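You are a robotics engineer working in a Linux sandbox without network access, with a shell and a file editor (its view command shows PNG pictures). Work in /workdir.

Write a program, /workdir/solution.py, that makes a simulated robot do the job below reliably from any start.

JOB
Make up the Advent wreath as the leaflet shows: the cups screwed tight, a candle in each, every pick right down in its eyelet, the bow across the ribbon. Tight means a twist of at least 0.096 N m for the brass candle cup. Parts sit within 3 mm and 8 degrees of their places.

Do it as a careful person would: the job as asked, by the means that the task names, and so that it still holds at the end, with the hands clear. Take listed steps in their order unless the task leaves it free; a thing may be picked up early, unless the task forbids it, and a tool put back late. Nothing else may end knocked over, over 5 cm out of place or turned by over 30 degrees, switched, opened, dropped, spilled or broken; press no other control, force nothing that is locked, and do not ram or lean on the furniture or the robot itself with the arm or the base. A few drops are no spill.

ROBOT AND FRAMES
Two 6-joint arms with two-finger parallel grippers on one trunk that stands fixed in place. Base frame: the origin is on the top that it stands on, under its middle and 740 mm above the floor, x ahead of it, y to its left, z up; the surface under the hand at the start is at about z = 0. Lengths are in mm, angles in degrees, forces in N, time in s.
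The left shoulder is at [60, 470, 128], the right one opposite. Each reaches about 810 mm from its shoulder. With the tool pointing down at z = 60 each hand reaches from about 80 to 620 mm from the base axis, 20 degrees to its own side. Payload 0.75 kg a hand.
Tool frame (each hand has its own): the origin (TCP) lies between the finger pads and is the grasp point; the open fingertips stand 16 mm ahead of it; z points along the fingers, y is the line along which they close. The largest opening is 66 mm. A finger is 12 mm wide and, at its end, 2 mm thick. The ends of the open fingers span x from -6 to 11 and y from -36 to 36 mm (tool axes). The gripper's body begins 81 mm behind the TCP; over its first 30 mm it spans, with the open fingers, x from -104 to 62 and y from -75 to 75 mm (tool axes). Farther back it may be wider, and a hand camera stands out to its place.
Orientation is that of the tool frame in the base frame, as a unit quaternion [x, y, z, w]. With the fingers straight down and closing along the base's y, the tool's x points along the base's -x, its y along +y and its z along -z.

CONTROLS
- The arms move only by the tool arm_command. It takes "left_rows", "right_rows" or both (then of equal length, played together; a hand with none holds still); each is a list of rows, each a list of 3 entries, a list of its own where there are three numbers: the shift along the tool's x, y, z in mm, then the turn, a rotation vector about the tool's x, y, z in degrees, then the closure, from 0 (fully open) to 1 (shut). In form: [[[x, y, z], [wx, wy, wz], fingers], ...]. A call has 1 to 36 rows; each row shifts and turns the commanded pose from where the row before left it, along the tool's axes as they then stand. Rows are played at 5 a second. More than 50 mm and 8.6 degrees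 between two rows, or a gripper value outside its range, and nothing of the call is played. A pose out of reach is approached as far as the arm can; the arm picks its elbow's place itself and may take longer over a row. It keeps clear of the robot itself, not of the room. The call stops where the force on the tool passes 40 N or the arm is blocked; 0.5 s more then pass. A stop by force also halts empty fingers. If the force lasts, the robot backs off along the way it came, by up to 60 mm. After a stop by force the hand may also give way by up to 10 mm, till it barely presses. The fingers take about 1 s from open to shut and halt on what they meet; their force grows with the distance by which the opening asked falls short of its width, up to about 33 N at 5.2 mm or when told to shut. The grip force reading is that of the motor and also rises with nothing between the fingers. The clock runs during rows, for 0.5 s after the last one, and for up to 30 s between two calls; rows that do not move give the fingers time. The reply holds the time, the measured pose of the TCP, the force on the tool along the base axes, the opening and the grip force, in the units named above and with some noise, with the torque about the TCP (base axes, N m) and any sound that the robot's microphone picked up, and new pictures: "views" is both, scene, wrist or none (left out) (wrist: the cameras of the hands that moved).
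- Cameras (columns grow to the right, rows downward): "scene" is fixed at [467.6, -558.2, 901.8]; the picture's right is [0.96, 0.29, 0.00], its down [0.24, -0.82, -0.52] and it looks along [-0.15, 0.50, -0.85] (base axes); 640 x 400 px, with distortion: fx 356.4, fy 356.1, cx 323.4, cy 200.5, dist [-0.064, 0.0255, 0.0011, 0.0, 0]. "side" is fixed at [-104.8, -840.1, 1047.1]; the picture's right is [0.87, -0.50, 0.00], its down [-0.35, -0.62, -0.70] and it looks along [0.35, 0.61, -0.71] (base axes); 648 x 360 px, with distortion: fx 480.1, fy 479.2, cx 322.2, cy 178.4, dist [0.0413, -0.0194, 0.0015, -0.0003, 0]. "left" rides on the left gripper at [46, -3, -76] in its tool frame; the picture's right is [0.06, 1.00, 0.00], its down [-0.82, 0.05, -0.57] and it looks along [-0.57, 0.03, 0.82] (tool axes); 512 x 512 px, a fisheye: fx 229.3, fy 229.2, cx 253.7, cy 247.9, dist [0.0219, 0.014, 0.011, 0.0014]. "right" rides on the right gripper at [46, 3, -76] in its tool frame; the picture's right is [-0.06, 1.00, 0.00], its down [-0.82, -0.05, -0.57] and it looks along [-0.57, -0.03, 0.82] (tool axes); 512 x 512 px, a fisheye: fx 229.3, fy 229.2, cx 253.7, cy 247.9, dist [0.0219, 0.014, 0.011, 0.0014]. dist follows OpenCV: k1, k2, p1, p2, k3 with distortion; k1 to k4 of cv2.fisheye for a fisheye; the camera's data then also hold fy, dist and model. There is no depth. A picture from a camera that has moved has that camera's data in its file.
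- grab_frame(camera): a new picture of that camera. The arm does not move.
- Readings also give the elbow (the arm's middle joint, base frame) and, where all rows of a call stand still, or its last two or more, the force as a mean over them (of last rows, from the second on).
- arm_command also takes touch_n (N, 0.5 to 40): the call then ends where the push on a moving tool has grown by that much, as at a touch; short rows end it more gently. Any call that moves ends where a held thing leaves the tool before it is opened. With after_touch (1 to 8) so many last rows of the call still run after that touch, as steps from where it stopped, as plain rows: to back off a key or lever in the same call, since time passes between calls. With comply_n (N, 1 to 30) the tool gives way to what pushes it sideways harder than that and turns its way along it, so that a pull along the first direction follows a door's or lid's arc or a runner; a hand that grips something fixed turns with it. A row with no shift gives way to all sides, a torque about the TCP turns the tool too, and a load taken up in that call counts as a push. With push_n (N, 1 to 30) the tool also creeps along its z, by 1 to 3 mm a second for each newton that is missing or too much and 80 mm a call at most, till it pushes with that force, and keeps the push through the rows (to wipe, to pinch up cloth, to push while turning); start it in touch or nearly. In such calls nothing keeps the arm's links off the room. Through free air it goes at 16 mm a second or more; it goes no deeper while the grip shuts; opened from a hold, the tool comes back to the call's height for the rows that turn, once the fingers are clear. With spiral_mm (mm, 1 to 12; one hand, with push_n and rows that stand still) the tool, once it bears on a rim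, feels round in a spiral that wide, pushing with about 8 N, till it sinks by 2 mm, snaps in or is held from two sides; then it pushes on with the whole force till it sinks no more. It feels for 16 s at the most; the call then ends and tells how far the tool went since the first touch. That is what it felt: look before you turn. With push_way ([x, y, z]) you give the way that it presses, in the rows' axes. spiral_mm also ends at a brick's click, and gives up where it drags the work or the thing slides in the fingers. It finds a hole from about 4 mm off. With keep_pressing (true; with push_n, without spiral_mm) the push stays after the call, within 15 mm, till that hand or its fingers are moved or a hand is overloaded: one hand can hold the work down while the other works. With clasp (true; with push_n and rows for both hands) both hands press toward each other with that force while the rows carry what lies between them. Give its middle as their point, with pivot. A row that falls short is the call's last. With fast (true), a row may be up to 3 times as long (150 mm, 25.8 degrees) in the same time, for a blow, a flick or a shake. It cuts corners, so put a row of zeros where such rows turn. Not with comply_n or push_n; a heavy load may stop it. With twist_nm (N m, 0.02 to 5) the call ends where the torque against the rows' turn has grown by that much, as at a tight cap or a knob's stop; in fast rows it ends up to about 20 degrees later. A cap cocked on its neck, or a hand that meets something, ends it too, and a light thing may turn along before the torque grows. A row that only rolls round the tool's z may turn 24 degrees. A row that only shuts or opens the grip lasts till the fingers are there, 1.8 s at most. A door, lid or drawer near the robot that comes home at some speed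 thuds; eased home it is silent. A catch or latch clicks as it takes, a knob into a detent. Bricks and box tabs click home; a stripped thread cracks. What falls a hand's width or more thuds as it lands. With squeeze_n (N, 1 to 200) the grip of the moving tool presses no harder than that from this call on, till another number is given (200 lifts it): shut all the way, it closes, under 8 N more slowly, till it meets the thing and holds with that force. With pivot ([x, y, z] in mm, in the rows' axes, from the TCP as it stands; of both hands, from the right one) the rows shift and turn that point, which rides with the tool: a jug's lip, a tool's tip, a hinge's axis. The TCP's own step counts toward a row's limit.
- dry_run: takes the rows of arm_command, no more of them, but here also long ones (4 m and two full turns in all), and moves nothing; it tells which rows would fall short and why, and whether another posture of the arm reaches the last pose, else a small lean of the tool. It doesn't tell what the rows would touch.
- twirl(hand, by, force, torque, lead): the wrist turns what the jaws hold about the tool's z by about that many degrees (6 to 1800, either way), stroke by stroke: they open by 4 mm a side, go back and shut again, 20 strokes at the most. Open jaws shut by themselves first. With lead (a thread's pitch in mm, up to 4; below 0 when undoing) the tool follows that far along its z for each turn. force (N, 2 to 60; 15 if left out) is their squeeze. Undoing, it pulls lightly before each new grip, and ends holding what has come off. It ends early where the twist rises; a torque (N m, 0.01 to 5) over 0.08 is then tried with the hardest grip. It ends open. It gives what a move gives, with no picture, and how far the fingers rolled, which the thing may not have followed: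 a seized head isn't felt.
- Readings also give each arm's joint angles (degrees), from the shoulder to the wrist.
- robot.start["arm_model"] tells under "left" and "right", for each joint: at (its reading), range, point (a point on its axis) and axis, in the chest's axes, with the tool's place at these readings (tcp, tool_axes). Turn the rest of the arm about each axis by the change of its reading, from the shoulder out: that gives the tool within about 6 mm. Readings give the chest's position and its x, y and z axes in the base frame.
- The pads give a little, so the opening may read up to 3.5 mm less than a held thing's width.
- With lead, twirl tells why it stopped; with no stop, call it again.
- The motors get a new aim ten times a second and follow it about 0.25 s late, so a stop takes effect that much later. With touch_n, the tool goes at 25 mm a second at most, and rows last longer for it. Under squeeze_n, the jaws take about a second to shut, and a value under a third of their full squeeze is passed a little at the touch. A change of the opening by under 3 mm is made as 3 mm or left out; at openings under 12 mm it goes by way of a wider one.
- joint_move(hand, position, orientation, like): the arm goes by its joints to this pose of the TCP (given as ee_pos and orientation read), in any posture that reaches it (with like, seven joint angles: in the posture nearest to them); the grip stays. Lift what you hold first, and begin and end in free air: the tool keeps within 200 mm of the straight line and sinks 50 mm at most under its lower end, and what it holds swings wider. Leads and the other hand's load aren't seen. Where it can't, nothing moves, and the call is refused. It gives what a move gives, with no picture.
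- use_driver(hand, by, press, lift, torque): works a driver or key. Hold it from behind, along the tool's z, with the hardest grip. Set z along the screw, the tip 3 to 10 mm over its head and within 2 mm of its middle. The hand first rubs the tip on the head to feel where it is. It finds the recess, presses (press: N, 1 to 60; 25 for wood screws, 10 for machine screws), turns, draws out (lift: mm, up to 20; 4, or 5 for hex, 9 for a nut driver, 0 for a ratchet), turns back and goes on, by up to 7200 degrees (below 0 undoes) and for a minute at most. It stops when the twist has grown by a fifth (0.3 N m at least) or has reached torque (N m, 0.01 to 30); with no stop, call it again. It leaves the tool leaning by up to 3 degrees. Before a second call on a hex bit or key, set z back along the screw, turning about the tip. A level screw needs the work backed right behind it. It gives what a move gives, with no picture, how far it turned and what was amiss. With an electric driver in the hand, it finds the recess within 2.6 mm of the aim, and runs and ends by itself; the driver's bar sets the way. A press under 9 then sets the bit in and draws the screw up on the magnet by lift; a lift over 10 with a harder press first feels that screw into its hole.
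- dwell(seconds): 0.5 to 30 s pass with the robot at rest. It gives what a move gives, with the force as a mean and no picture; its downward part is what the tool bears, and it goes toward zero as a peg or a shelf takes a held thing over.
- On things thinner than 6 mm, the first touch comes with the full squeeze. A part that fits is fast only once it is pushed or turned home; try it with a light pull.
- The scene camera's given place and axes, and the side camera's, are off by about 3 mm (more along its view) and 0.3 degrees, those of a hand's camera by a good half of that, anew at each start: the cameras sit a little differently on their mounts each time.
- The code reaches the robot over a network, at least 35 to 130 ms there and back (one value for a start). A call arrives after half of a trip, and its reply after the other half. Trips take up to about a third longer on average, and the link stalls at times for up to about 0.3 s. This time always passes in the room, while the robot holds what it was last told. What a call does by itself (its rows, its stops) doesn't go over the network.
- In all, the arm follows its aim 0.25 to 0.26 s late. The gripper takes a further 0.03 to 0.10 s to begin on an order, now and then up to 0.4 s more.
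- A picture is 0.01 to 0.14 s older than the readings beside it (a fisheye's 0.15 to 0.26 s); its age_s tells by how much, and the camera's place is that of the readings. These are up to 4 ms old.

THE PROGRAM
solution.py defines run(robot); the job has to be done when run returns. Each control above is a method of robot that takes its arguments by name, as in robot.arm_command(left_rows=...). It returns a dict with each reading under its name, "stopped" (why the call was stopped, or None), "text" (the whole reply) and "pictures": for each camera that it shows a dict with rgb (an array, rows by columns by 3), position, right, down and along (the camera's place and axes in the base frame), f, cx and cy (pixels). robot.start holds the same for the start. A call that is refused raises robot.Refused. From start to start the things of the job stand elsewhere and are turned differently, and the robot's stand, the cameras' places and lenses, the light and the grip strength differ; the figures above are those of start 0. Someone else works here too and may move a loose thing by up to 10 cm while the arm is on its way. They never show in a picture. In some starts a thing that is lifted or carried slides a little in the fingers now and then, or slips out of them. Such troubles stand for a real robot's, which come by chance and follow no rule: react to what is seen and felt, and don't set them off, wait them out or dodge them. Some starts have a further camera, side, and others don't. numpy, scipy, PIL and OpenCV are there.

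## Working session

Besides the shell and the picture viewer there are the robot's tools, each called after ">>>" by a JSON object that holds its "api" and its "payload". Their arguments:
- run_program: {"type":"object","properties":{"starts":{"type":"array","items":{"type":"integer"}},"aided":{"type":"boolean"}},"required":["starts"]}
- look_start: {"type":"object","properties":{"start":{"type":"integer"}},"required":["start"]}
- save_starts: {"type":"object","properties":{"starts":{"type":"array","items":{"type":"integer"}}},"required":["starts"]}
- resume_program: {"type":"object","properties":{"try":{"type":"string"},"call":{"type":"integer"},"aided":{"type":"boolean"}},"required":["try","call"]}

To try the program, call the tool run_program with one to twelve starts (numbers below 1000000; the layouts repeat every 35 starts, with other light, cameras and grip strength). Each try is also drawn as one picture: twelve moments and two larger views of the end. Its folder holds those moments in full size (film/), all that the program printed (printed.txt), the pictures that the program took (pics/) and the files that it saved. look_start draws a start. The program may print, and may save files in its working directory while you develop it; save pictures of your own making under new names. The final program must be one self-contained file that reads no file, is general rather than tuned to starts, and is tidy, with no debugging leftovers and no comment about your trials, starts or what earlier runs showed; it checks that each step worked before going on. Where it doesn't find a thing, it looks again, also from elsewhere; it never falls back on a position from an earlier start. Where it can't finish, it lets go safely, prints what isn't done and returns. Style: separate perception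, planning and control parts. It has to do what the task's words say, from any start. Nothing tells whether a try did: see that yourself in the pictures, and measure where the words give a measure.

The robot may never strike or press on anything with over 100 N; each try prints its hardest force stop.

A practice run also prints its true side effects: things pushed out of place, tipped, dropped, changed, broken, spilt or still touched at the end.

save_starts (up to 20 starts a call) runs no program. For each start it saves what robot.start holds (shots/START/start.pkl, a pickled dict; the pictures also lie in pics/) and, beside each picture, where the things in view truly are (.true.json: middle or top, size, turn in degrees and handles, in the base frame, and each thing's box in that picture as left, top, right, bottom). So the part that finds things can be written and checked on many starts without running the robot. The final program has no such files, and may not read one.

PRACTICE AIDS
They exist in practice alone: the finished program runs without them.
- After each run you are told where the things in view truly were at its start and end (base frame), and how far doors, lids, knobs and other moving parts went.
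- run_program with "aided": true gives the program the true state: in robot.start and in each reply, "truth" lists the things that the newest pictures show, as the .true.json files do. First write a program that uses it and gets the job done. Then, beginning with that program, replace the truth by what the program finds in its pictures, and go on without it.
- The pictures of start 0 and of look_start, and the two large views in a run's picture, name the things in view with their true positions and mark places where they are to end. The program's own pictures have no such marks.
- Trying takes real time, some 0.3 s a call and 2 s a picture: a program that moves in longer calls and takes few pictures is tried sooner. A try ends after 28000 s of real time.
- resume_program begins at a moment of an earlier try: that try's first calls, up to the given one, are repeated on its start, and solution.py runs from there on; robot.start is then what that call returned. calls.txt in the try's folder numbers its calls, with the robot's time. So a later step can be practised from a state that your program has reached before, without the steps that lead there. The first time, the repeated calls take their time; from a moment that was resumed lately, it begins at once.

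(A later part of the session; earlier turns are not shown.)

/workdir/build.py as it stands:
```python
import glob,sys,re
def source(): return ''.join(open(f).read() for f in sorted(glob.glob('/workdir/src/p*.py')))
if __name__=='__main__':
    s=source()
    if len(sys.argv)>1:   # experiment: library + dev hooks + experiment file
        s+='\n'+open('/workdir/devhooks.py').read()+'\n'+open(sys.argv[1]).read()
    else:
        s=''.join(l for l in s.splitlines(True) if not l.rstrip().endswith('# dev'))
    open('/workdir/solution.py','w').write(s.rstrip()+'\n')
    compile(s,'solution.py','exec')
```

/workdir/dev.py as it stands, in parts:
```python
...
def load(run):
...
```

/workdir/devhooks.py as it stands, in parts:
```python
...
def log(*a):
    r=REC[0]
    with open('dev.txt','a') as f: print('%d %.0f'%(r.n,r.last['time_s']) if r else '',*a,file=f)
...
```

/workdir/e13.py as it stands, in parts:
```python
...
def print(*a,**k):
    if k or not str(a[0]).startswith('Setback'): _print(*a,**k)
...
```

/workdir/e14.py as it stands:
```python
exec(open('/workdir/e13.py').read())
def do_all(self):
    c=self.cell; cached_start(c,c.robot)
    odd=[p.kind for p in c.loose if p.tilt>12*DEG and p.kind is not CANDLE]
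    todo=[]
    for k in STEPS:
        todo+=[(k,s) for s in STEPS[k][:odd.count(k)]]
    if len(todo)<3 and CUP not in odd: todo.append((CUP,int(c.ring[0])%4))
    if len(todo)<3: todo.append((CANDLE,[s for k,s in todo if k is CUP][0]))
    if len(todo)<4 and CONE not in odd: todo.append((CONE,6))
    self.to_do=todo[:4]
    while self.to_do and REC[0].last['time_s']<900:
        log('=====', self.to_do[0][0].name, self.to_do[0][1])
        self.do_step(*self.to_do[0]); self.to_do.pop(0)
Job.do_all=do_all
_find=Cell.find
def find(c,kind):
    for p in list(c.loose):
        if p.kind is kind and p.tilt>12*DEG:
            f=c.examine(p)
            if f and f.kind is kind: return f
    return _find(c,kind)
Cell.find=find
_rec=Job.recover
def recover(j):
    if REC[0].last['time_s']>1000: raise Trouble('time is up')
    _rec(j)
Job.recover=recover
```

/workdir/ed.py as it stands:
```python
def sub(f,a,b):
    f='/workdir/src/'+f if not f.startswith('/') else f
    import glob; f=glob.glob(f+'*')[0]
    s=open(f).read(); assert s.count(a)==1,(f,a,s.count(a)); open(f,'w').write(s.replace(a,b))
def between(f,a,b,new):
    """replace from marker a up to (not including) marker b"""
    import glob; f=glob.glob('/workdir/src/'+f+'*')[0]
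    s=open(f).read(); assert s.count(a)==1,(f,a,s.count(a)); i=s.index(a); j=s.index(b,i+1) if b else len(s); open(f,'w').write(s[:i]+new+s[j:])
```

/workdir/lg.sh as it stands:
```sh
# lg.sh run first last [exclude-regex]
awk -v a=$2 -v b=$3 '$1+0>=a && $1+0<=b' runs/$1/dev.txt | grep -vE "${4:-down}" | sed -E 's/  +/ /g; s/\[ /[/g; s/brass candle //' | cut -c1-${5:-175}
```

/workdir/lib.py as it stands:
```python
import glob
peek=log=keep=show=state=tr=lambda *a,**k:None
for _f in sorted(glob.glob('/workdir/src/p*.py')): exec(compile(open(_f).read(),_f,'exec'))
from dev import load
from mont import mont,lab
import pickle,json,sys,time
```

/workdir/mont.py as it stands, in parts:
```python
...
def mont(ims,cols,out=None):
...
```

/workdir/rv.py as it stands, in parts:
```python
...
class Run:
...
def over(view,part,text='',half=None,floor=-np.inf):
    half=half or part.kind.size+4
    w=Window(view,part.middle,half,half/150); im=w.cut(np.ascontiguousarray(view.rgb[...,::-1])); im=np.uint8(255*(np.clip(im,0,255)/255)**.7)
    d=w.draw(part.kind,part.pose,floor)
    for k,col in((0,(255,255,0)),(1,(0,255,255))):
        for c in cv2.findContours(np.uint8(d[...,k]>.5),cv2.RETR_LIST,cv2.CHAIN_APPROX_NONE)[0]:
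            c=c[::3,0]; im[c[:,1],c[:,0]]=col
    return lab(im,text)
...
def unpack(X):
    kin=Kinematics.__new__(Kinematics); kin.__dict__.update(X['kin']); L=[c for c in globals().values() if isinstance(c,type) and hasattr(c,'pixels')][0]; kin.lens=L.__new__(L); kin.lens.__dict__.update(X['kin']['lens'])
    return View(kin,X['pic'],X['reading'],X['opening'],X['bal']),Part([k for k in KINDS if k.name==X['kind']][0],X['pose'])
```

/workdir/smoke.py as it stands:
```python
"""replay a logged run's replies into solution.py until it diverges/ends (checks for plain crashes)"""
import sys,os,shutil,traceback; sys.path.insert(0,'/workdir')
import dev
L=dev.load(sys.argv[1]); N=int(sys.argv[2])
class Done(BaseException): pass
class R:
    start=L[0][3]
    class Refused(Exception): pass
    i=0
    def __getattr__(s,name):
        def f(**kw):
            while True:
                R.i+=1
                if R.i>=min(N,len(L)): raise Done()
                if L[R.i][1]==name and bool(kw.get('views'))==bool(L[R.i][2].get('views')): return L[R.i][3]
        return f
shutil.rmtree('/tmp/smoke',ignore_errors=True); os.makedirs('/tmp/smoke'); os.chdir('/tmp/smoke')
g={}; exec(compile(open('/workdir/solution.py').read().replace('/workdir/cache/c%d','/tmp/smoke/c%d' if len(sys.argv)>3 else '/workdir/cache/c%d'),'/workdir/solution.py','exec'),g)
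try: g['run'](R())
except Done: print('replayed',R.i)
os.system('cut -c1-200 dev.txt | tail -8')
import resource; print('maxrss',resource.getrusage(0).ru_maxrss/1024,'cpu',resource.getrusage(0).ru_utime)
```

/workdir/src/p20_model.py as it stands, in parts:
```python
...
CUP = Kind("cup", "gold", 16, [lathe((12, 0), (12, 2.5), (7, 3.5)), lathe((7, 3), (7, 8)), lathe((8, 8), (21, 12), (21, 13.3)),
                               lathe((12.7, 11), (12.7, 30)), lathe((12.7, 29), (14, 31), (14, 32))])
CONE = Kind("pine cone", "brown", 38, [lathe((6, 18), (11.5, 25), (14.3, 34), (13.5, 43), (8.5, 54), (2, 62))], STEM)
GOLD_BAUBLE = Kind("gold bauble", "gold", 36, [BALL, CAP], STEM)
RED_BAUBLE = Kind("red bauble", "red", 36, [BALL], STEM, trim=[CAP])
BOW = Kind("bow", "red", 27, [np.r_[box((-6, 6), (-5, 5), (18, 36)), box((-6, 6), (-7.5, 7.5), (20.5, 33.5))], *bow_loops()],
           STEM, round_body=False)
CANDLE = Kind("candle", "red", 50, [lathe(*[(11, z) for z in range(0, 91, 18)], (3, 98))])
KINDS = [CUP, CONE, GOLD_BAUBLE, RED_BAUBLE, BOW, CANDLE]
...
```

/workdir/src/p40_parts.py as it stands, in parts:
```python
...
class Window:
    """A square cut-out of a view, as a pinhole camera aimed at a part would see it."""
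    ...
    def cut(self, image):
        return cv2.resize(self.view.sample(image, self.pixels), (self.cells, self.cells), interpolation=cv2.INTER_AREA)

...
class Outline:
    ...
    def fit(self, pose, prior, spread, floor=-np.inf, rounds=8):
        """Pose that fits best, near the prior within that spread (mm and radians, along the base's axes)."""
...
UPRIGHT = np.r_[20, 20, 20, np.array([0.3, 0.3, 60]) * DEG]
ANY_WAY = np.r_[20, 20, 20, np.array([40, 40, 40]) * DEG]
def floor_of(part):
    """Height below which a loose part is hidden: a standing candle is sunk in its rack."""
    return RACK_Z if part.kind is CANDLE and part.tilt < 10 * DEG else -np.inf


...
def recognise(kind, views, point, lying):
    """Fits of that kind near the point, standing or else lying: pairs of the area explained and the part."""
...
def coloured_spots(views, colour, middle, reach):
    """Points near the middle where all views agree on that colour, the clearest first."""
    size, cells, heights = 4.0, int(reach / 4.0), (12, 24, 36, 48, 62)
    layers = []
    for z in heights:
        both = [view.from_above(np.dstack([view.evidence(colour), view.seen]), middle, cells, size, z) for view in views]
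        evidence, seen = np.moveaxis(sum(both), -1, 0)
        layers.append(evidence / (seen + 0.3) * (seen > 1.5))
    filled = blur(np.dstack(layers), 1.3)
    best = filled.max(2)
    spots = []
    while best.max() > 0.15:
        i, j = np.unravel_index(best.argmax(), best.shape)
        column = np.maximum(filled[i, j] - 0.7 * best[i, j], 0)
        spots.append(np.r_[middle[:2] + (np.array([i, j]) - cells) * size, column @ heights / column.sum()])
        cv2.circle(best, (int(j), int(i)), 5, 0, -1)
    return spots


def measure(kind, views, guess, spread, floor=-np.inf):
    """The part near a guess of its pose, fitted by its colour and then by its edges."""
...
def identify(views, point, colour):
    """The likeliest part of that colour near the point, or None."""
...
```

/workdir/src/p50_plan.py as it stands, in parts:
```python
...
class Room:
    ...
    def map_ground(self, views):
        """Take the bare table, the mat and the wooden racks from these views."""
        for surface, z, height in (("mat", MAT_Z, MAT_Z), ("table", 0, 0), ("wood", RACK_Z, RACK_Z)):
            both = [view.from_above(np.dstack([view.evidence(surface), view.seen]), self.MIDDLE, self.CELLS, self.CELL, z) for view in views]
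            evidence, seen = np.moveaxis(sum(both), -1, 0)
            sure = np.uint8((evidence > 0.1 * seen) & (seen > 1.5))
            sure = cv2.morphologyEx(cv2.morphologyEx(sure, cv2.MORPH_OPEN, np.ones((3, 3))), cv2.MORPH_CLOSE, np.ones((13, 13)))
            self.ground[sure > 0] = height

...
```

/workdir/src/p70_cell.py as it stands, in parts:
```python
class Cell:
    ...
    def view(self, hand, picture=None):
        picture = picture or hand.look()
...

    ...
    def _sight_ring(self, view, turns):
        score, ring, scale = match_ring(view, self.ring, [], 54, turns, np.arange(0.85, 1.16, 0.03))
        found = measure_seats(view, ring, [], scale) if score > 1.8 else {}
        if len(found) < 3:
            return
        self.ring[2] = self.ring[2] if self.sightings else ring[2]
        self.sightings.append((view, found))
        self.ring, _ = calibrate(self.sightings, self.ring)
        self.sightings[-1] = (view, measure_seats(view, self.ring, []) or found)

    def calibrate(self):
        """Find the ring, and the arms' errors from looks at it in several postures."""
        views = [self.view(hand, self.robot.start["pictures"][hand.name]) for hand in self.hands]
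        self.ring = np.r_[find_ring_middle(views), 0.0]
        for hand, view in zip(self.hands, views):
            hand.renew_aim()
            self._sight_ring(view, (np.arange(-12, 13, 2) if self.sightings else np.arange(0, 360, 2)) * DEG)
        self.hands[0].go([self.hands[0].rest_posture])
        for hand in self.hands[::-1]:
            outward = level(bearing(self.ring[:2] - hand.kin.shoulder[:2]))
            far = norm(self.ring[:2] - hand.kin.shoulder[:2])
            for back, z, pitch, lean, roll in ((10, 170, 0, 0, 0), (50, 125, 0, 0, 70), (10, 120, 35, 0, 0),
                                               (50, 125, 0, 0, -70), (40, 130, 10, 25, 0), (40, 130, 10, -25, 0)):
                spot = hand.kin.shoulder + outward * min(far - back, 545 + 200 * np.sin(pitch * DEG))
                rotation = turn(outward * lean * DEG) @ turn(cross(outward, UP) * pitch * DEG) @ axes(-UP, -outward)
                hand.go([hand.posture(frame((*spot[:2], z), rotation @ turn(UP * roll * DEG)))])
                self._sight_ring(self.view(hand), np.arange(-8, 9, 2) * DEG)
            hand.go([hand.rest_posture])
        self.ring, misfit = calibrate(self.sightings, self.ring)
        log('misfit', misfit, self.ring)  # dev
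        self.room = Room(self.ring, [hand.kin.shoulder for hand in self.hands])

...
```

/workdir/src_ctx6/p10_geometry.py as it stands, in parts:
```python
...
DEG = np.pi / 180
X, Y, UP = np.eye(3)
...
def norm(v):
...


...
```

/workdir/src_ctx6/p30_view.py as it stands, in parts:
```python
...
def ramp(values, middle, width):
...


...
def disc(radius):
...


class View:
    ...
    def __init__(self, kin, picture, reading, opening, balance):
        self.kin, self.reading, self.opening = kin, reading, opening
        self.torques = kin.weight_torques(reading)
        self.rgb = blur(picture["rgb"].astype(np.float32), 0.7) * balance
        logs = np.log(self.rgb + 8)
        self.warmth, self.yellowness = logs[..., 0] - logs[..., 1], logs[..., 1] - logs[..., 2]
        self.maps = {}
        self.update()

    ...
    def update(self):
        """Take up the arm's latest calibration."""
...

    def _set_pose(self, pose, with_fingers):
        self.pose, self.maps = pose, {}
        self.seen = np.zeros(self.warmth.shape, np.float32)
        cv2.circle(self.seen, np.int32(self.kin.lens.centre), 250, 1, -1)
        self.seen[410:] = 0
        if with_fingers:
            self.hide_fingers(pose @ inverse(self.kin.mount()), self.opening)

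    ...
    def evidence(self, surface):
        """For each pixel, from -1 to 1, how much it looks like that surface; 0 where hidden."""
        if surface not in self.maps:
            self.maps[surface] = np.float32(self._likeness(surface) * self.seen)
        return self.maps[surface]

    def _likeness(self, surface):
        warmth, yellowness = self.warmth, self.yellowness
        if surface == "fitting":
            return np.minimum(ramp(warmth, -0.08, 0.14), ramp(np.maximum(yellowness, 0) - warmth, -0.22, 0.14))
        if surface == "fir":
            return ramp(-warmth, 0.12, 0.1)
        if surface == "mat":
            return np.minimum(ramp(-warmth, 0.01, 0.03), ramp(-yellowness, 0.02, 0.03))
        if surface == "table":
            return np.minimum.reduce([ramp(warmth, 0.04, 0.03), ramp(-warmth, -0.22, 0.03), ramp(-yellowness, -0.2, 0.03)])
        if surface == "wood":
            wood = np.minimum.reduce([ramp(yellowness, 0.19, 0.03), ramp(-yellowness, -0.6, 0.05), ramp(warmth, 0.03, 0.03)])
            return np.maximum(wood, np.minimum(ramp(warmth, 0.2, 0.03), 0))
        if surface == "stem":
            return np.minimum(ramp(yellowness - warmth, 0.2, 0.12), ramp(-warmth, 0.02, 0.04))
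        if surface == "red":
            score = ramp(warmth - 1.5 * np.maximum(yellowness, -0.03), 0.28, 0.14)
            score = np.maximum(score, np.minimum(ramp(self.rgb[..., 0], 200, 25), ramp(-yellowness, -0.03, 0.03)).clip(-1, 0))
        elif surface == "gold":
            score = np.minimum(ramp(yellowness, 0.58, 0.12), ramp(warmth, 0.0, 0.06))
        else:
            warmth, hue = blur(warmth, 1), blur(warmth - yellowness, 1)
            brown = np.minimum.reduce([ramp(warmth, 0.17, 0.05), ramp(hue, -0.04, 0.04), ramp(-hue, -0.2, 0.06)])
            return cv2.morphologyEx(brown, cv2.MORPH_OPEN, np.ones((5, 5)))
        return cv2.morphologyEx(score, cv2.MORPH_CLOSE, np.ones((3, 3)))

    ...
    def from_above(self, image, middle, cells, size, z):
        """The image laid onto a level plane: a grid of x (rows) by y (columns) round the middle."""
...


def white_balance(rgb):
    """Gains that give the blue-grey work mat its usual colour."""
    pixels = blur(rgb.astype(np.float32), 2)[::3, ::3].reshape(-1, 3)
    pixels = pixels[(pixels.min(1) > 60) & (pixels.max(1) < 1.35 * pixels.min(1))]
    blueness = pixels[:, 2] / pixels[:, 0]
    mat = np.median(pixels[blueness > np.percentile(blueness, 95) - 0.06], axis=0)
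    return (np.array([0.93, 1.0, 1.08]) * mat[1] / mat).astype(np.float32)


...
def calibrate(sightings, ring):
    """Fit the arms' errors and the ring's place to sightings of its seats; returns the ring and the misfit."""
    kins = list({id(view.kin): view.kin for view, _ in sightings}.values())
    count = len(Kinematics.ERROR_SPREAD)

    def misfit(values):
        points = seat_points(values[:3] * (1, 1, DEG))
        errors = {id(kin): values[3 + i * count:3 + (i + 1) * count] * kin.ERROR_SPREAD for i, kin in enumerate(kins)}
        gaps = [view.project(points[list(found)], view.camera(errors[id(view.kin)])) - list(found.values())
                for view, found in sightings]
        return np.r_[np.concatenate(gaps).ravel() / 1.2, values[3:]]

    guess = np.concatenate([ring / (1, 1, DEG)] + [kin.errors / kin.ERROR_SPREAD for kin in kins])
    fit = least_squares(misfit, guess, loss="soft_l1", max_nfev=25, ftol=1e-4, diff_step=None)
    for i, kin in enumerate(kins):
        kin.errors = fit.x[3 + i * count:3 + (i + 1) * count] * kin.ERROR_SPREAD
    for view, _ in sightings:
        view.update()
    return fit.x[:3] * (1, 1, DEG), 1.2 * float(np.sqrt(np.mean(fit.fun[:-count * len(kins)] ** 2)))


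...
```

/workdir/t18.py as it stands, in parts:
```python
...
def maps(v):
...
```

```bash
cd /workdir && python - <<'E'
from ed import *
sub('p30',"""        logs = np.log(self.rgb + 8)
        self.warmth, self.yellowness = logs[..., 0] - logs[..., 1], logs[..., 1] - logs[..., 2]
        self.maps = {}
        self.update()""","""        self.update()""")
sub('p30',"np.zeros(self.warmth.shape, np.float32)","np.zeros(self.rgb.shape[:2], np.float32)")
sub('p30',"""            self.maps[surface] = np.float32(self._likeness(surface) * self.seen)
""","""            self.maps = dict([*self.maps.items()][-1:] + [(surface, np.float32(self._likeness(surface) * self.seen))])
""")
sub('p30',"""        warmth, yellowness = self.warmth, self.yellowness
""","""        logs = np.log(self.rgb + 8)
        warmth, yellowness = logs[..., 0] - logs[..., 1], logs[..., 1] - logs[..., 2]
""")
sub('p30',"""0 where hidden.\"\"\"""","""0 where hidden. The last two are kept.\"\"\"""")
sub('p30',"""def white_balance(rgb):""",'''def pooled_evidence(views, surface, middle, cells, size, z):
    """On a level grid: the sum of the views' evidence for that surface, and how many of them see each cell."""
    both = sum(view.from_above(np.dstack([view.evidence(surface), view.seen]), middle, cells, size, z) for view in views)
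    return both[..., 0], both[..., 1]


def white_balance(rgb):''')
between('p40',"        both = [view.from_above","        layers.append","        evidence, seen = pooled_evidence(views, colour, middle, cells, size, z)\n")
between('p50',"            both = [view.from_above","            sure = np.uint8","            evidence, seen = pooled_evidence(views, surface, self.MIDDLE, self.CELLS, self.CELL, z)\n")
sub('p70',"        log('misfit', misfit, self.ring)  # dev\n","        self.sightings.clear()\n")
sub('p70',"self.ring, misfit = calibrate(","self.ring = calibrate(")
sub('p70',"self.ring, _ = calibrate(","self.ring = calibrate(")
sub('p30',", 1.2 * float(np.sqrt(np.mean(fit.fun[:-count * len(kins)] ** 2)))","")
sub('p30',"returns the ring and the misfit","returns the ring")
E
python build.py e14.py; python smoke.py 023_start49 70 nocache | tail -2; for s in 57 58 68 44; do grep -E "survey" runs/023_start$s/dev.txt | sed -E 's/\. +/ /g; s/cand[^;]*;//g; s/  +/ /g'; python - <<E
from dev import load
L=load('023_start$s')
print([(t['name'][:9],t['centre'],t['tilt']) for t in L[0][3]['truth'] if t['tilt']>9])
E
done
```

```text
replayed 59
maxrss 250.75 cpu 48.139263
58 110 survey bow [ 254 -160 21.] T0 q0.82; red [ 434 -189 51.] T0 q0.83; red [ 309 -243 48.] T0 q0.84; cup [256 211 25.] T0 q0.81; cup [195 381 27.] T0 q0.77; cup [383 285 26.] T0 q0.85; gold [ 343 -192 49.] T0 q0.69; gold [ 414 -372 46.] T0 q0.70; cup [351 200 23.] T47 q0.69; pine [ 329 -359 49.] T0 q0.72; pine [ 435 -268 50.] T0 q0.70;
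[('stiff bow', [250.0, -161.0, 30.0], 180)]
58 109 survey red [ 436 -217 52.] T0 q0.83; red [ 327 -314 52.] T0 q0.79; bow [ 184 -261 23.] T85 q0.69; cup [179 192 22.] T134 q0.77; cup [359 253 26.] T128 q0.73; cup [336 170 24.] T126 q0.71; gold [ 438 -399 48.] T0 q0.64; cup [252 339 26.] T120 q0.69; gold [ 330 -235 48.] T0 q0.64; pine [ 285 -407 50.] T0 q0.71; pine [ 453 -287 53.] T0 q0.68;
[('stiff bow', [187.0, -268.0, 20.0], 90), ('brass can', [172.0, 194.0, 20.0], 32)]
58 143 survey red [ 419 -173 51.] T0 q0.82; red [ 331 -256 51.] T0 q0.81; bow [ 234 -295 36.] T30 q0.83; cup [150 206 16.] T0 q0.78; cup [220 396 29.] T126 q0.65; cup [317 276 25.] T123 q0.70; cup [348 187 25.] T0 q0.75; gold [ 329 -176 48.] T0 q0.68; gold [ 386 -347 44.] T0 q0.66; pine [ 333 -335 45.] T0 q0.68; pine [ 421 -253 48.] T0 q0.69;
[('stiff bow', [234.0, -290.0, 28.0], 34)]
58 109 survey red [ 473 -255 52.] T0 q0.82; red [ 362 -317 53.] T0 q0.82; bow [ 200 -312 23.] T82 q0.66; cup [257 273 22.] T45 q0.77; cup [254 153 21.] T51 q0.78; cup [383 160 24.] T0 q0.73; cup [338 290 27.] T126 q0.68; gold [ 359 -238 51.] T0 q0.70; gold [ 456 -393 49.] T0 q0.71; pine [ 365 -396 52.] T0 q0.73; pine [ 452 -312 52.] T0 q0.73;
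[('stiff bow', [198.0, -322.0, 19.0], 90)]
```

```bash
cd /workdir && cat pk3.py tw2.py; for k in cup pine gold bow candle; do python pk3.py 023 $k | cut -c1-220; done; python tw2.py 023 | cut -c1-200
```

```text
import sys,re,glob,numpy as np
num=lambda s:np.array([float(x) for x in re.findall(r'-?\d+\.?\d*',s)])
for d in sorted(glob.glob('runs/%s_*'%sys.argv[1])):
    L=open(d+'/dev.txt').read().split('\n'); s=None
    for i,l in enumerate(L+['0 0 ===== end']):
        if '=====' in l:
            if s: print(s)
            s=(d[14:]+' '+l.split()[0]+' '+l.split()[-1]) if sys.argv[2] in l else None
        if s is None: continue
        if ' grasp ' in l: s+=' %s%.0f'%(l.split()[3][0],float(l.split()[-1]))
        if 'handover' in l: s+=' HO'
        if 'held moved' in l: m=num(l.split('[')[1]); s+=' |%.0f'%np.linalg.norm(m[3:6])
        if ' poke ' in l:
            m=num(l.split('[')[1]); t=re.match(r'.*tilt (\d+) \[(.*?),',L[i+1]); s+=' (%.1f %.1f %s)'%(m[0],m[1],'%.0f'%float(t[2])+('T'+t[1] if int(t[1])>3 else '') if t else '?')
import sys,dev,numpy as np,re,glob,pickle
from scipy.spatial.transform import Rotation as R
out=[]
for d in sorted(glob.glob('runs/%s_*'%sys.argv[1])):
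    lines=open(d+'/dev.txt').read().split('\n'); L=None
    seq=None
    for l in lines:
        if ' screw ' in l: seq=[]; head=l.split(None,2)[2]
        if seq is None: continue
        m=re.match(r'(\d+) \d+ +TRUE brass candle cup \[.*?, .*?, (.*?)\] yaw (\S+) .*\], (\S+)\)\]',l)
        if m: seq.append((int(m[1]),float(m[2]),float(m[3])-float(m[4]),float(m[4])))
        if '=====' in l or 'TROUBLE' in l:
            if len(seq)>2:
                L=L or dev.load(d[5:])
                tot=np.cumsum([0]+[(a[2]-b[2]+20)%360-20 for a,b in zip(seq,seq[1:])])
                ok='=====' in l; k=-2 if ok else -1
                end=int(l.split()[0]); pts=[]; base=[]
                for kk in range(len(seq)+k+1):
                    q0=None
                    for n,name,kw,e in L[seq[kk][0]:(seq[kk+1][0] if kk+1<len(seq) else end)]:
                        h='left' if 'left_rows' in kw else 'right'
                        rows=kw.get(h+'_rows')
                        if not rows or rows[0][2]<1: continue
                        Rm=R.from_quat(e[h+'_orientation']); y=np.degrees(np.arctan2(*Rm.apply([0,1,0])[1::-1]))
                        if q0 is None: q0=y; a=tot[kk]
                        da=(q0-y+180)%360-180; a+=da; q0=y
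                        if da>2: pts.append((a,e[h+'_ft_torque'][2],-Rm.apply([0,0,1])@e[h+'_ft_torque'],e[h+'_opening']))
                pts=np.array(pts); out.append((d,head,pts))
                b=np.median(pts[pts[:,0]<900,2]) if (pts[:,0]<900).any() else 0
                print(d[14:],head[6:],'z',seq[0][1],'tot',tot[-1] if ok else 'X','ring',seq[-1][3]-seq[0][3],'base %.3f'%b,' '.join('%.0f'%(100*(p[2]-b)) for p in pts[-9:]),'@%.0f'%pts[-1,0])
            seq=None
pickle.dump(out,open('/tmp/tw.pkl','wb'))
37 58 0 l24 |0 (0.0 5.1 51) (0.7 -0.5 47)
41 116 1 r35 |0 (0.0 5.5 51) (-0.1 -0.2 47)
44 58 0 l24 |2 (0.3 5.4 51) (0.8 -0.1 47)
44 227 1 r24 |0 (0.1 5.5 51) (-0.1 -0.5 47)
44 395 2 l24 |3 (0.9 5.5 50) (-0.2 -0.3 47)
53 58 0 l24 |0 (0.2 5.6 51) (-0.5 0.0 47)
57 58 0 l24 |0 (0.4 4.8 51) (1.4 -0.5 47)
58 58 0 l24 |0 (0.1 4.8 51) (0.3 -0.3 47)
58 223 1 l35 |0 (-0.3 4.9 51) (0.6 -0.5 50) (-0.8 0.3 51) (1.6 -0.1 47)
58 423 2 l24 |1 (-0.5 5.4 51) (-0.5 0.2 47)
68 58 0 l0 |0 (0.3 5.5 51) (0.9 0.1 47)
68 220 1 l24 |0 (0.1 4.9 51) (0.5 0.2 47)
37 344 6 r25 |1 (-0.3 0.3 26)
41 328 6 r25 |1 (0.6 -0.2 25)
53 222 6 r-105 HO |1 (-0.4 0.0 43) |1 (-1.0 1.8 44) |1 (1.5 -0.5 43) |0 (1.3 0.4 44) |1 (2.1 0.7 27)
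57 266 6 r25 |0 (0.1 0.3 41) (0.5 -0.8 42) (1.4 0.6 41) |0 (2.6 -0.4 42) (-1.0 -0.2 42) |0 (-0.4 0.8 26)
37 253 7 r-60 |6 (0.4 -1.1 26)
41 58 4 r-105 HO |0 (0.5 -0.4 25)
68 393 4 r-30 |1 |0 HO HO |2 (0.1 0.4 27)
37 300 0 r45 |14 (0.4 -0.3 57)
41 280 1 l45 |18 (-0.7 0.2 57)
53 352 0 l30 |16 (0.3 -0.2 57)
57 222 0 l30 |1 (0.4 -0.0 57)
37 right lean 18 span 150 z 63.0 tot 1079.0 ring -3.0 base -0.001 4 0 6 12 8 15 14 13 21 @1083
41 right lean 0 span 300 z 63.0 tot 1079.0 ring -1.0 base 0.053 2 0 3 3 6 9 18 17 18 @1081
44 right lean 0 span 300 z 63.0 tot 1095.0 ring 0.0 base 0.059 -2 -3 -2 1 5 15 18 15 23 @1108
44 right lean 0 span 300 z 63.0 tot 1081.0 ring -1.0 base 0.055 -1 0 -2 -1 -1 4 16 15 18 @1087
53 right lean 0 span 300 z 63.0 tot 1080.0 ring 1.0 base 0.058 -2 -1 0 7 6 13 13 16 11 @1086
57 right lean 0 span 300 z 63.0 tot 1079.0 ring -1.0 base 0.057 4 -2 3 2 10 12 10 12 19 @1080
58 right lean 0 span 300 z 63.0 tot 1081.0 ring 0.0 base 0.052 1 1 -3 2 7 10 15 18 20 @1084
58 right lean 0 span 300 z 63.0 tot 1080.0 ring -1.0 base 0.049 -2 -2 8 11 11 15 13 8 15 @1094
68 left lean 0 span 300 z 63.0 tot 1080.0 ring 360.0 base 0.059 3 -1 2 0 9 14 15 14 17 @1083
68 left lean 0 span 300 z 63.0 tot 1081.0 ring 0.0 base 0.062 -3 6 9 13 14 8 6 15 24 @1095
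```

```bash
cd /workdir && sh lg.sh 023_start41 280 328 "down|examine"; sh lg.sh 023_start68 393 490 "down|press"; grep -h "seated?" runs/023*/dev.txt | sed -E 's/  +/ /g' | grep -v False | cut -c1-90
```

```text
280 511 cup cup [448.2 -101.7 59.9] T0 q0.95
280 511 TRUE cup [447.0, -102.0, 60.0] yaw -124.0 tilt 0 [44.0, 76.0] [([384.0, -32.0, 32.0], -92.0)]
280 511 ===== candle 1
288 534 TRUE advent candle [466.0, 149.0, 63.0] yaw -90.0 tilt 0 [12.0, 113.0] [([384.0, -32.0, 32.0], -92.0)]
288 534 grasp left cost 1.7 22.0 45.0
291 546 hover candle [467.4 148.4 62.3] T0 q0.90
294 550 at [1.3 0.1 1.9]
295 552 closed l [467.6 146.7 88. ] F [-0. -0.6 1.3] op 20.6 27.1 
299 562 held moved [4.4 0.2 7.8 12.3 -0.4 12.5] tip [56.8 0.3 62.9] op 20.5 0.26 0.45 0.45
299 562 held candle [21.8 0.2 27.1] T136 q0.45
301 565 cup cup [448.4 -103.2 60.3] T0 q0.96
322 587 poke 0 [-0.7 0.2 -18.1] end [1.5 -2.2] [2.7 -3.6 3.8] 20.5
323 587 TRUE advent candle [446.0, -101.0, 107.0] yaw 157.0 tilt 0 [57.0, 158.0] [([384.0, -32.0, 32.0], -92.0)]
324 589 press [1.3 -0.9 -17.9] [4.5 -5.6 6.8] 20.5
328 595 done candle [449.4 -104.5 106.7] T1 q0.94
328 595 seated? [1.1 -1.8 -0.3] [0.5 -0.9 0.4] askew 0 False
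328 595 TRUE advent candle [447.0, -102.0, 107.0] yaw 157.0 tilt 0 [57.0, 158.0] [([384.0, -32.0, 32.0], -92.0)]
328 595 ===== pine cone 6
393 768 cup cup [210.1 -61. 60.5] T0 q0.96
393 768 TRUE cup [209.0, -60.0, 60.0] yaw -127.0 tilt 0 [44.0, 76.0] [([277.0, 4.0, 32.0], 179.0)]
393 768 ===== bow 4
402 796 examine bow [235.2 -295.5 33.6] T34 q0.87
402 796 TRUE stiff bow pick [234.0, -290.0, 28.0] yaw -111.0 tilt 34 [-6.0, 62.0] [([277.0, 4.0, 32.0], 179.0)]
402 796 grasp right cost 7.5 1.0 -29.999999999999996
405 804 hover bow [233.8 -294.9 33.8] T32 q0.92
408 809 at [-0.5 0.4 -0.1]
409 811 closed r [233. -295.5 43.1] F [0.3 0.9 1.6] op 14.2 19.4 
413 822 held moved [-0.3 -0.1 -0.1 0. 0.7 -0.1] tip [-13.9 -0.1 33.2] op 14.2 0.41 0.47 0.38
413 822 held bow [-0.6 -0.1 9.7] T150 q0.41
415 825 held moved [-0. 0. -0.1 0. 0.4 -0.1] tip [-13.8 -0. 33.1] op 14.2 0.39 0.45 0.28
415 825 held bow [-0.6 -0. 9.6] T151 q0.39
415 825 handover to left -20.0 119.99999999999999 [289.9 0. 270. ] [47.4 19. 70.6 50.2 76.5 -28.2]
419 846 hover bow [285.9 5.3 266.6] T77 q0.74
422 851 at [-0.6 -0.3 1.3]
423 853 closed l [280.4 31.1 270. ] F [-0.9 2.4 -0.3] op 4.9 19.9 
427 861 handover to right 1.0 29.999999999999996 [290. 0. 200.] [58. 16.7 124.5 -17.7 -62.8 11.2]
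433 874 hover bow [307.4 -12.6 216.7] T19 q0.76
436 879 at [-0.6 0.1 -0.6]
437 881 closed r [304.3 -19. 224.1] F [-0.9 -2.7 -0.2] op 14.2 20.2 
445 898 held moved [0.2 0.1 -0.2 0. 1.8 0. ] tip [14.1 0.1 32.4] op 13.9 0.56 0.60 0.60
445 898 held bow [-0.1 0.1 9.4] T148 q0.56
447 902 seat 4 [2, 4, 8, 9] [281.1 101.5 45.2] ring [279.4 6.6 89. ]
464 922 poke 0 [0.1 0.4 -12.8] end [0.5 0.4] [-2.5 2.9 5.8] 14.2
465 922 TRUE stiff bow pick [279.0, 101.0, 45.0] yaw 179.0 tilt 1 [27.0, 63.0] [([277.0, 4.0, 32.0], 179.0)]
473 936 done bow [285.2 103. 59.7] T10 q0.63
473 936 seated? [4.1 1.4 6.7] [4.8 1.4 6.1] askew 1 False
473 936 TRUE stiff bow pick [279.0, 103.0, 44.0] yaw 179.0 tilt 0 [26.0, 62.0] [([277.0, 5.0, 32.0], 179.0)]
482 965 done bow [281.1 103.2 55. ] T5 q0.71
482 965 seated? [0. 1.6 2. ] [0. 1.6 2. ] askew 1 0.9510118859615322
482 965 TRUE stiff bow pick [279.0, 103.0, 44.0] yaw 179.0 tilt 0 [26.0, 62.0] [([277.0, 5.0, 32.0], 179.0)]
300 589 seated? [-0.2 0.1 0.8] [-0.2 0.1 0.8] askew 0 1.0130688886303614
394 771 seated? [1.2 0.4 1.3] [1.2 0.4 1.3] askew 0 0.7877137775486932
379 695 seated? [-0.4 0.6 0.1] [-0.4 0.6 0.1] askew 0 0.9179411332638278
352 626 seated? [-0.2 -0.4 0.1] [-0.2 -0.4 0.1] askew 0 0.9252537072823922
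379 675 seated? [-0.6 -0.8 -0.4] [-0.6 -0.8 -0.4] askew 0 0.941816806012692
482 965 seated? [0. 1.6 2. ] [0. 1.6 2. ] askew 1 0.9510118859615322
```

```bash
cd /workdir
cat tid.py; sh lg.sh 022_start14 940 970 "down|press" 260
```

```text
# regression of identify on close-ups
from data import *
from rv import Run,over
ims=[]; t0=time.time()
def case(tag,views,p,colour,want):
    t=time.time(); f=identify(views,p,colour)
    print(tag,want,'->',f and '%s T%.0f q%.2f'%(f.kind.name,f.tilt/DEG,f.quality),f and (f.middle-p).round(0),'%.1fs'%(time.time()-t)) if not f or want[0] is not None and (f.kind.name[:3]!=want[0] or abs(f.tilt/DEG-want[1])>8) or want[1]>3 else None
part=int(sys.argv[1])
for s in STARTS[part::2]:
    for t,kind,vs,sv in closeups(s):
        sp=coloured_spots(vs,kind.colour,t['p'],28)
        if sp: case(s,vs,sp[0],kind.colour,(kind.name[:3],min([u for u in vs[0].truth if u['name']==t['name']] or [t],key=lambda u:norm(np.array(u['centre'])-t['centre']))['tilt']))
        else: print(s,kind.name,'no spot')
if part:
  R=Run('020_start12')
  for ns,w in (((486,488,491),('red',0)),((530,532,535),('red',111))):
    case('020',[R.view(n if n in R.V else n+1) for n in ns],R.fit(ns[0])[0].middle+2,'red',w)
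print(time.time()-t0)
957 1697 survey red [451. -201. 50.] T0 q0.82; cand [445. 315. 62.] T0 q0.81; red [325. -254. 51.] T0 q0.81; cand [444. 232. 72.] T118 q0.47; cand [446. 349. 74.] T64 q0.49; bow [110. -266. 12.] T176 q0.78; cand [449. 373. 50.] T174 q0.72; gold [369. -37. 32.]
957 1697 ===== cup 3
965 1742 examine gold bauble [366.9 -33.6 37.6] T99 q0.64
965 1742 TRUE gold bauble pick [326.0, -174.0, 40.0] yaw -91.0 tilt 0 [14.0, 65.0] [([371.0, -13.0, 32.0], 168.0)]
```

```bash
cd /workdir && cat > t42.py <<'E'
from rv import *
R=Run('022_start14'); ns=[n for n in R.V if 958<=n<=965]; vs=[R.view(n) for n in ns]; p=R.fit(ns[0])[0]
print([t for t in vs[0].truth if 'cup' in t['name']])
ims=[]
for kind in (CUP,GOLD_BAUBLE):
    res=sorted([x for lying in (0,1) for x in recognise(kind,vs,p.middle,lying)],key=lambda x:-x[0])
    for g,q in res[:3]: print(kind.name,'%.0f'%g,q.middle,'T%.0f q%.2f'%(q.tilt/DEG,q.quality))
    if res: ims+=[over(v,res[0][1],kind.name,40) for v in vs]
for v in vs:
    w=Window(v,p.middle,40,40/150); e=np.uint8(127+127*w.cut(v.evidence('gold'))); ims.append(np.dstack([e]*3))
cv2.imwrite('v/a.png',mont(ims,3))
E
python t42.py | cut -c1-600
```

```text
[{'name': 'brass candle cup', 'centre': [320.0, 69.0, 60.0], 'size': [42.0, 42.0, 32.0], 'yaw': -6.0, 'tilt': 0, 'foot_top_z': [44.0, 76.0]}, {'name': 'brass candle cup', 'centre': [291.0, -62.0, 60.0], 'size': [42.0, 42.0, 32.0], 'yaw': -28.0, 'tilt': 0, 'foot_top_z': [44.0, 76.0]}, {'name': 'brass candle cup', 'centre': [368.0, -38.0, 31.0], 'size': [42.0, 42.0, 32.0], 'yaw': -151.0, 'tilt': 109, 'foot_top_z': [-1.0, 63.0]}, {'name': 'brass candle cup', 'centre': [423.0, -91.0, 60.0], 'size': [42.0, 42.0, 32.0], 'yaw': 58.0, 'tilt': 0, 'foot_top_z': [44.0, 76.0]}]
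cup 374 [369.  -35.9  30.8] T95 q0.58
cup 374 [369.6 -33.2  30.4] T83 q0.56
cup 368 [368.7 -35.7  29. ] T91 q0.56
gold bauble 448 [368.7 -34.6  34.7] T102 q0.59
gold bauble 448 [368.7 -34.5  34.5] T97 q0.59
gold bauble 446 [368.7 -34.4  34.4] T102 q0.58
```

View /workdir/v/a.png

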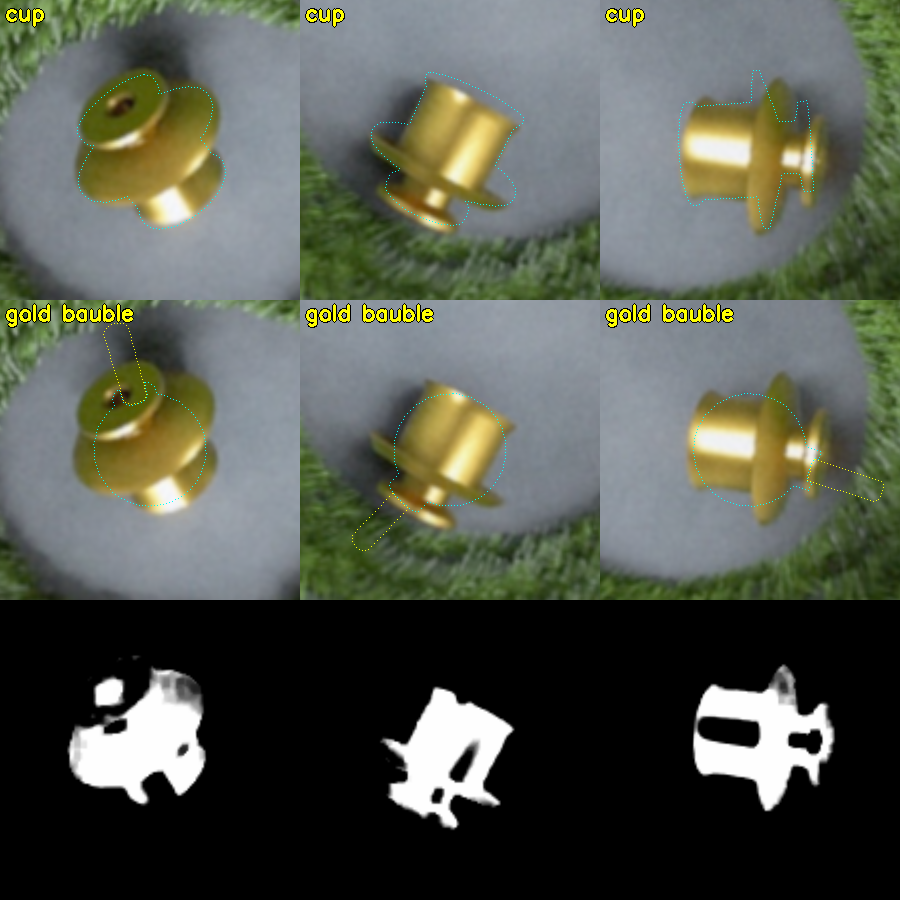

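```bash
cd /workdir && cat mkh.py; cat > mke.py <<'E'
# cache all examine triples / done triples / hover / cup views of runs: mke.py PREFIX
from rv import *
out=[]
def pack(R,n):
    name,kw,e=R.L[n]; v=R.view(n); h='left' if 'left_rows' in kw else 'right'; k=dict(v.kin.__dict__); k['lens']=dict(v.kin.lens.__dict__); p=R.fit(n)[0]
    return dict(kin=k,pic=e['pictures'][h],reading=v.reading,opening=v.opening,bal=white_balance(R.start['pictures'][h]['rgb']),kind=p.kind.name,pose=p.pose,truth=v.truth,n=n)
for d in sorted(glob.glob('runs/%s_*'%sys.argv[1])):
    R=Run(d[5:]); last=None
    for n,tag,name,pose,rim in R.F:
        if tag in('examine','done','hover') or tag=='cup' and n%3==0:
            if last is not None and last[0]==tag and np.array_equal(last[1],pose): out[-1]['views'].append(pack(R,n))
            else: out.append(dict(run=d[5:],tag=tag,views=[pack(R,n)]))
            last=tag,pose
pickle.dump(out,open('cache/exam%s.pkl'%sys.argv[1],'wb')); print(len(out))
E
(python mke.py 022 & python mke.py 023; wait); cat >> t42.py <<'E'
for v,pts in ((vs[0],[(105,115),(135,85),(190,110),(20,40),(60,20),(150,50)]),(vs[1],[(80,135),(100,260),(30,150),(165,165),(150,190)]),(vs[2],[(110,148),(110,135),(280,200)])):
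    w=Window(v,p.middle,40,40/150); im=w.cut(v.rgb)
    for x,y in pts: c=im[y,x]; l=np.log(c+8); print((x,y),c,'%.2f %.2f'%(l[0]-l[1],l[1]-l[2]))
E
python t42.py | tail -14
```

```text
# collect held views of picks: (run, n, kind, view, logged pose, tool, true tilt at that view, first look?)
from rv import *
import re
H=[];D=[]
for d in sorted(glob.glob('runs/%s_*'%sys.argv[1])):
    r=Run(d[5:]); last=None
    for m,tag,name,pose,rim in r.F:
        if tag in('held','done'):
            nm,kw,e=r.L[m]; h='left' if 'left_rows' in kw else 'right'; v=r.view(m)
            mid=(v.tool@pose if tag=='held' else pose)[:3,3]
            T=[t for t in v.truth if name in t['name'] and ('cup' in t['name'])==(name=='cup')]
            t=min(T,key=lambda t:norm(t['centre']-mid)) if T else None
            (H if tag=='held' else D).append(dict(run=d[5:],n=m,kind=name,pose=pose,t=t,first=last=='hover',pic=e['pictures'][h],kin=v.kin,reading=v.reading,opening=v.opening,bal=white_balance(r.start['pictures'][h]['rgb']),tool=v.tool))
        last=tag
for X in H+D: X['kin']=X['kin'].__dict__|{'lens':X['kin'].lens.__dict__}
pickle.dump((H,D),open('cache/held%s.pkl'%sys.argv[1],'wb')); print(len(H),len(D))
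109
573
(105, 115) [56.  58.5  6.1] -0.04 1.55
(135, 85) [54.7 58.9  2.8] -0.06 1.83
(190, 110) [88.5 83.2 18.7] 0.06 1.23
(20, 40) [66.6 95.4 45.4] -0.33 0.66
(60, 20) [ 81.9 110.9  56.4] -0.28 0.61
(150, 50) [20.3 21.4 18.7] -0.04 0.09
(80, 135) [64.  59.3 41.8] 0.07 0.30
(100, 260) [46.8 59.8 41.8] -0.21 0.31
(30, 150) [61.3 64.2 66.7] -0.04 -0.03
(165, 165) [240.1 237.2 171.3] 0.01 0.31
(150, 190) [102.7  82.4  19.8] 0.20 1.18
(110, 148) [129.7 101.   29.3] 0.23 1.07
(110, 135) [238.  236.1 204.9] 0.01 0.14
(280, 200) [39.3 55.  24.1] -0.29 0.68
```

```bash
cd /workdir && cat > t43.py <<'E'
# regression on examine triples: t43.py colour
from rv import *
HALF={CUP:16,CONE:31,GOLD_BAUBLE:25.5,RED_BAUBLE:25.5,BOW:18,CANDLE:50}
NM={'bra':CUP,'pin':CONE,'gol':GOLD_BAUBLE,'red':RED_BAUBLE,'sti':BOW,'adv':CANDLE}
def centre(p): return p.tip+p.pose[:3,2]*HALF[p.kind]
def truth(Xs,p):
    T=[t for X in Xs for t in X['truth'] if t['name'][:3] in NM]; return min(T,key=lambda t:norm(t['centre']-centre(p)))
def sets(tag,colour,runs=('022','023')):
    for f in runs:
        for S in pickle.load(open('cache/exam%s.pkl'%f,'rb')):
            k=[k for k in KINDS if k.name==S['views'][0]['kind']][0]
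            if S['tag']==tag and k.colour==colour: yield S
if __name__=='__main__':
  colour=sys.argv[1]; E={}
  for S in sets('examine',colour):
    vs,ps=zip(*[unpack(X) for X in S['views']]); p=ps[0]; t=truth(S['views'],p)
    f=identify(vs,p.middle+(2,-2,1),colour)
    if f: f=measure(f.kind,vs,f.pose,UPRIGHT if f.tilt<3*DEG else ANY_WAY,floor_of(f))
    if not f or f.kind is not NM[t['name'][:3]] or abs(f.tilt/DEG-t['tilt'])>7 or t['tilt']>12: print(S['run'],S['views'][0]['n'],t['name'],t['tilt'],'->',f and '%s T%.0f q%.2f %s'%(f.kind.name,f.tilt/DEG,f.quality,centre(f)-t['centre']))
    else: E.setdefault(f.kind.name,[]).append(np.r_[centre(f)-t['centre'],f.quality*10])
  for k,e in E.items(): print(k,len(e),np.mean(e,0),np.std(e,0),np.min(e,0)[3])
E
python t43.py gold > v/o1.txt & sleep 5; python - <<'E'
from ed import *
sub('p30',"""            score = np.minimum(ramp(yellowness, 0.58, 0.12), ramp(warmth, 0.0, 0.06))
""","""            score = np.minimum(ramp(yellowness, 0.58, 0.12), ramp(warmth + 0.3 * np.maximum(yellowness - 0.9, 0), 0.0, 0.06))
            score = np.maximum(score, np.minimum(ramp(self.rgb[..., 0], 190, 20), cv2.morphologyEx(score, cv2.MORPH_CLOSE, disc(9))))
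""")
sub('p30',"np.minimum(ramp(yellowness - warmth, 0.2, 0.12), ramp(-warmth, 0.02, 0.04))","np.minimum.reduce([ramp(yellowness - warmth, 0.2, 0.12), ramp(-warmth, 0.02, 0.04), ramp(-yellowness, -1.2, 0.1)])")
E
time python t43.py gold > v/o2.txt; wait; head -30 v/o1.txt; echo; head -30 v/o2.txt
```

```text
022_start0 682 brass candle cup 28 -> cup T28 q0.77 [ 2.7 -6.1 -0.5]
022_start0 859 brass candle cup 54 -> cup T55 q0.78 [ 9.  -1.2 -2.8]
022_start0 916 brass candle cup 54 -> cup T56 q0.79 [ 8.9 -0.9 -2.3]
022_start0 973 brass candle cup 55 -> cup T56 q0.80 [ 8.5 -1.5 -2.4]
022_start1 761 brass candle cup 30 -> cup T31 q0.80 [ 9.5 -2.4 -0.1]
022_start12 316 brass candle cup 28 -> cup T30 q0.84 [-1.8 -0.9  0.8]
022_start14 960 brass candle cup 109 -> gold bauble T100 q0.63 [-3.1 -5.7  8.2]
022_start14 1012 brass candle cup 109 -> gold bauble T105 q0.63 [-2.6 -5.2  8.9]
022_start14 1064 brass candle cup 109 -> gold bauble T92 q0.66 [-2.  -5.8  8.4]
022_start14 1116 brass candle cup 109 -> gold bauble T103 q0.66 [-2.3 -5.1  5.9]
022_start14 1178 brass candle cup 109 -> gold bauble T87 q0.64 [-2.3 -5.3  5.4]
022_start14 1230 brass candle cup 109 -> gold bauble T105 q0.65 [-1.8 -5.6 10.3]
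022_start14 1282 brass candle cup 109 -> gold bauble T99 q0.65 [-1.7 -5.6  8.5]
022_start14 1334 brass candle cup 109 -> gold bauble T93 q0.65 [-2.2 -5.7  7.3]
022_start14 1396 brass candle cup 109 -> gold bauble T114 q0.66 [ 0.7 -4.7 10.1]
022_start14 1448 brass candle cup 109 -> gold bauble T97 q0.64 [-2.3 -5.7  8.1]
022_start14 1500 brass candle cup 109 -> gold bauble T91 q0.65 [-2.8 -5.6  7.2]
022_start14 1552 brass candle cup 109 -> gold bauble T90 q0.66 [-2.7 -5.7  7.1]
022_start2 387 brass candle cup 0 -> cup T145 q0.60 [1.4 1.5 1.3]
022_start2 887 gold bauble pick 70 -> gold bauble T68 q0.81 [ 8.5  5.8 -4.6]
022_start23 352 brass candle cup 32 -> cup T33 q0.89 [ 5.4 -2.9 -1.1]
022_start23 1092 gold bauble pick 69 -> gold bauble T67 q0.69 [ 3.4 -3.6 -0.9]
022_start3 355 brass candle cup 0 -> cup T68 q0.64 [ 9.6 -6.6 -0.5]
022_start3 412 brass candle cup 0 -> cup T67 q0.67 [ 8.7 -6.6 -0.5]
022_start3 469 brass candle cup 0 -> cup T67 q0.68 [ 8.9 -6.4 -0.5]
022_start3 526 brass candle cup 0 -> cup T145 q0.73 [ 7.9 -2.7  0.8]
022_start7 862 gold bauble pick 70 -> gold bauble T76 q0.83 [ 3.1 -0.6 -2.1]
022_start7 965 gold bauble pick 69 -> gold bauble T68 q0.72 [ 2.4 -0.1  0.5]
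022_start8 763 brass candle cup 54 -> cup T53 q0.81 [ 2.9 -2.  -1.3]
022_start8 1030 gold bauble pick 70 -> gold bauble T69 q0.70 [ 2.2 -1.5 -0.6]

022_start0 682 brass candle cup 28 -> cup T28 q0.87 [ 2.6 -6.1 -0.5]
022_start0 859 brass candle cup 54 -> cup T55 q0.80 [ 9.  -1.2 -2.8]
022_start0 916 brass candle cup 54 -> cup T56 q0.83 [ 8.9 -0.9 -2.4]
022_start0 973 brass candle cup 55 -> cup T56 q0.82 [ 8.5 -1.5 -2.4]
022_start1 761 brass candle cup 30 -> cup T31 q0.88 [ 9.5 -2.3 -0.2]
022_start12 316 brass candle cup 28 -> cup T30 q0.87 [-1.7 -0.7  0.2]
022_start14 960 brass candle cup 109 -> cup T107 q0.84 [0.3 0.3 1.6]
022_start14 1012 brass candle cup 109 -> cup T107 q0.84 [0.4 0.2 1.6]
022_start14 1064 brass candle cup 109 -> cup T107 q0.84 [0.3 0.4 1.9]
022_start14 1116 brass candle cup 109 -> cup T107 q0.84 [0.3 0.2 1.4]
022_start14 1178 brass candle cup 109 -> cup T107 q0.84 [0.3 0.1 1.6]
022_start14 1230 brass candle cup 109 -> cup T107 q0.84 [0.1 0.3 1.6]
022_start14 1282 brass candle cup 109 -> cup T107 q0.84 [0.1 0.3 1.8]
022_start14 1334 brass candle cup 109 -> cup T107 q0.84 [0.3 0.3 1.7]
022_start14 1396 brass candle cup 109 -> cup T107 q0.84 [0.4 0.1 1.7]
022_start14 1448 brass candle cup 109 -> cup T107 q0.84 [0.4 0.3 1.7]
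022_start14 1500 brass candle cup 109 -> cup T107 q0.84 [0.3 0.1 1.8]
022_start14 1552 brass candle cup 109 -> cup T107 q0.84 [0.2 0.3 1.7]
022_start2 387 brass candle cup 0 -> cup T139 q0.64 [ 1.8  3.1 -0. ]
022_start2 887 gold bauble pick 70 -> gold bauble T68 q0.86 [ 8.5  5.8 -4.5]
022_start23 352 brass candle cup 32 -> cup T33 q0.89 [ 5.3 -2.9 -1.1]
022_start23 1092 gold bauble pick 69 -> gold bauble T67 q0.78 [ 3.4 -3.6 -0.9]
022_start3 355 brass candle cup 0 -> cup T68 q0.67 [ 9.5 -6.6 -0.5]
022_start3 412 brass candle cup 0 -> cup T67 q0.70 [ 8.8 -6.6 -0.6]
022_start3 469 brass candle cup 0 -> cup T148 q0.65 [ 7.8 -5.5  1.3]
022_start3 526 brass candle cup 0 -> cup T145 q0.76 [ 8.  -2.7  0.7]
022_start7 862 gold bauble pick 70 -> gold bauble T76 q0.87 [ 3.1 -0.5 -2.1]
022_start7 965 gold bauble pick 69 -> gold bauble T68 q0.80 [2.4 0.  0.4]
022_start8 763 brass candle cup 54 -> cup T54 q0.81 [ 2.9 -1.9 -1.3]
022_start8 1030 gold bauble pick 70 -> gold bauble T69 q0.80 [ 2.2 -1.5 -0.5]
real	1m58.022s
user	3m49.043s
sys	0m0.562s
```

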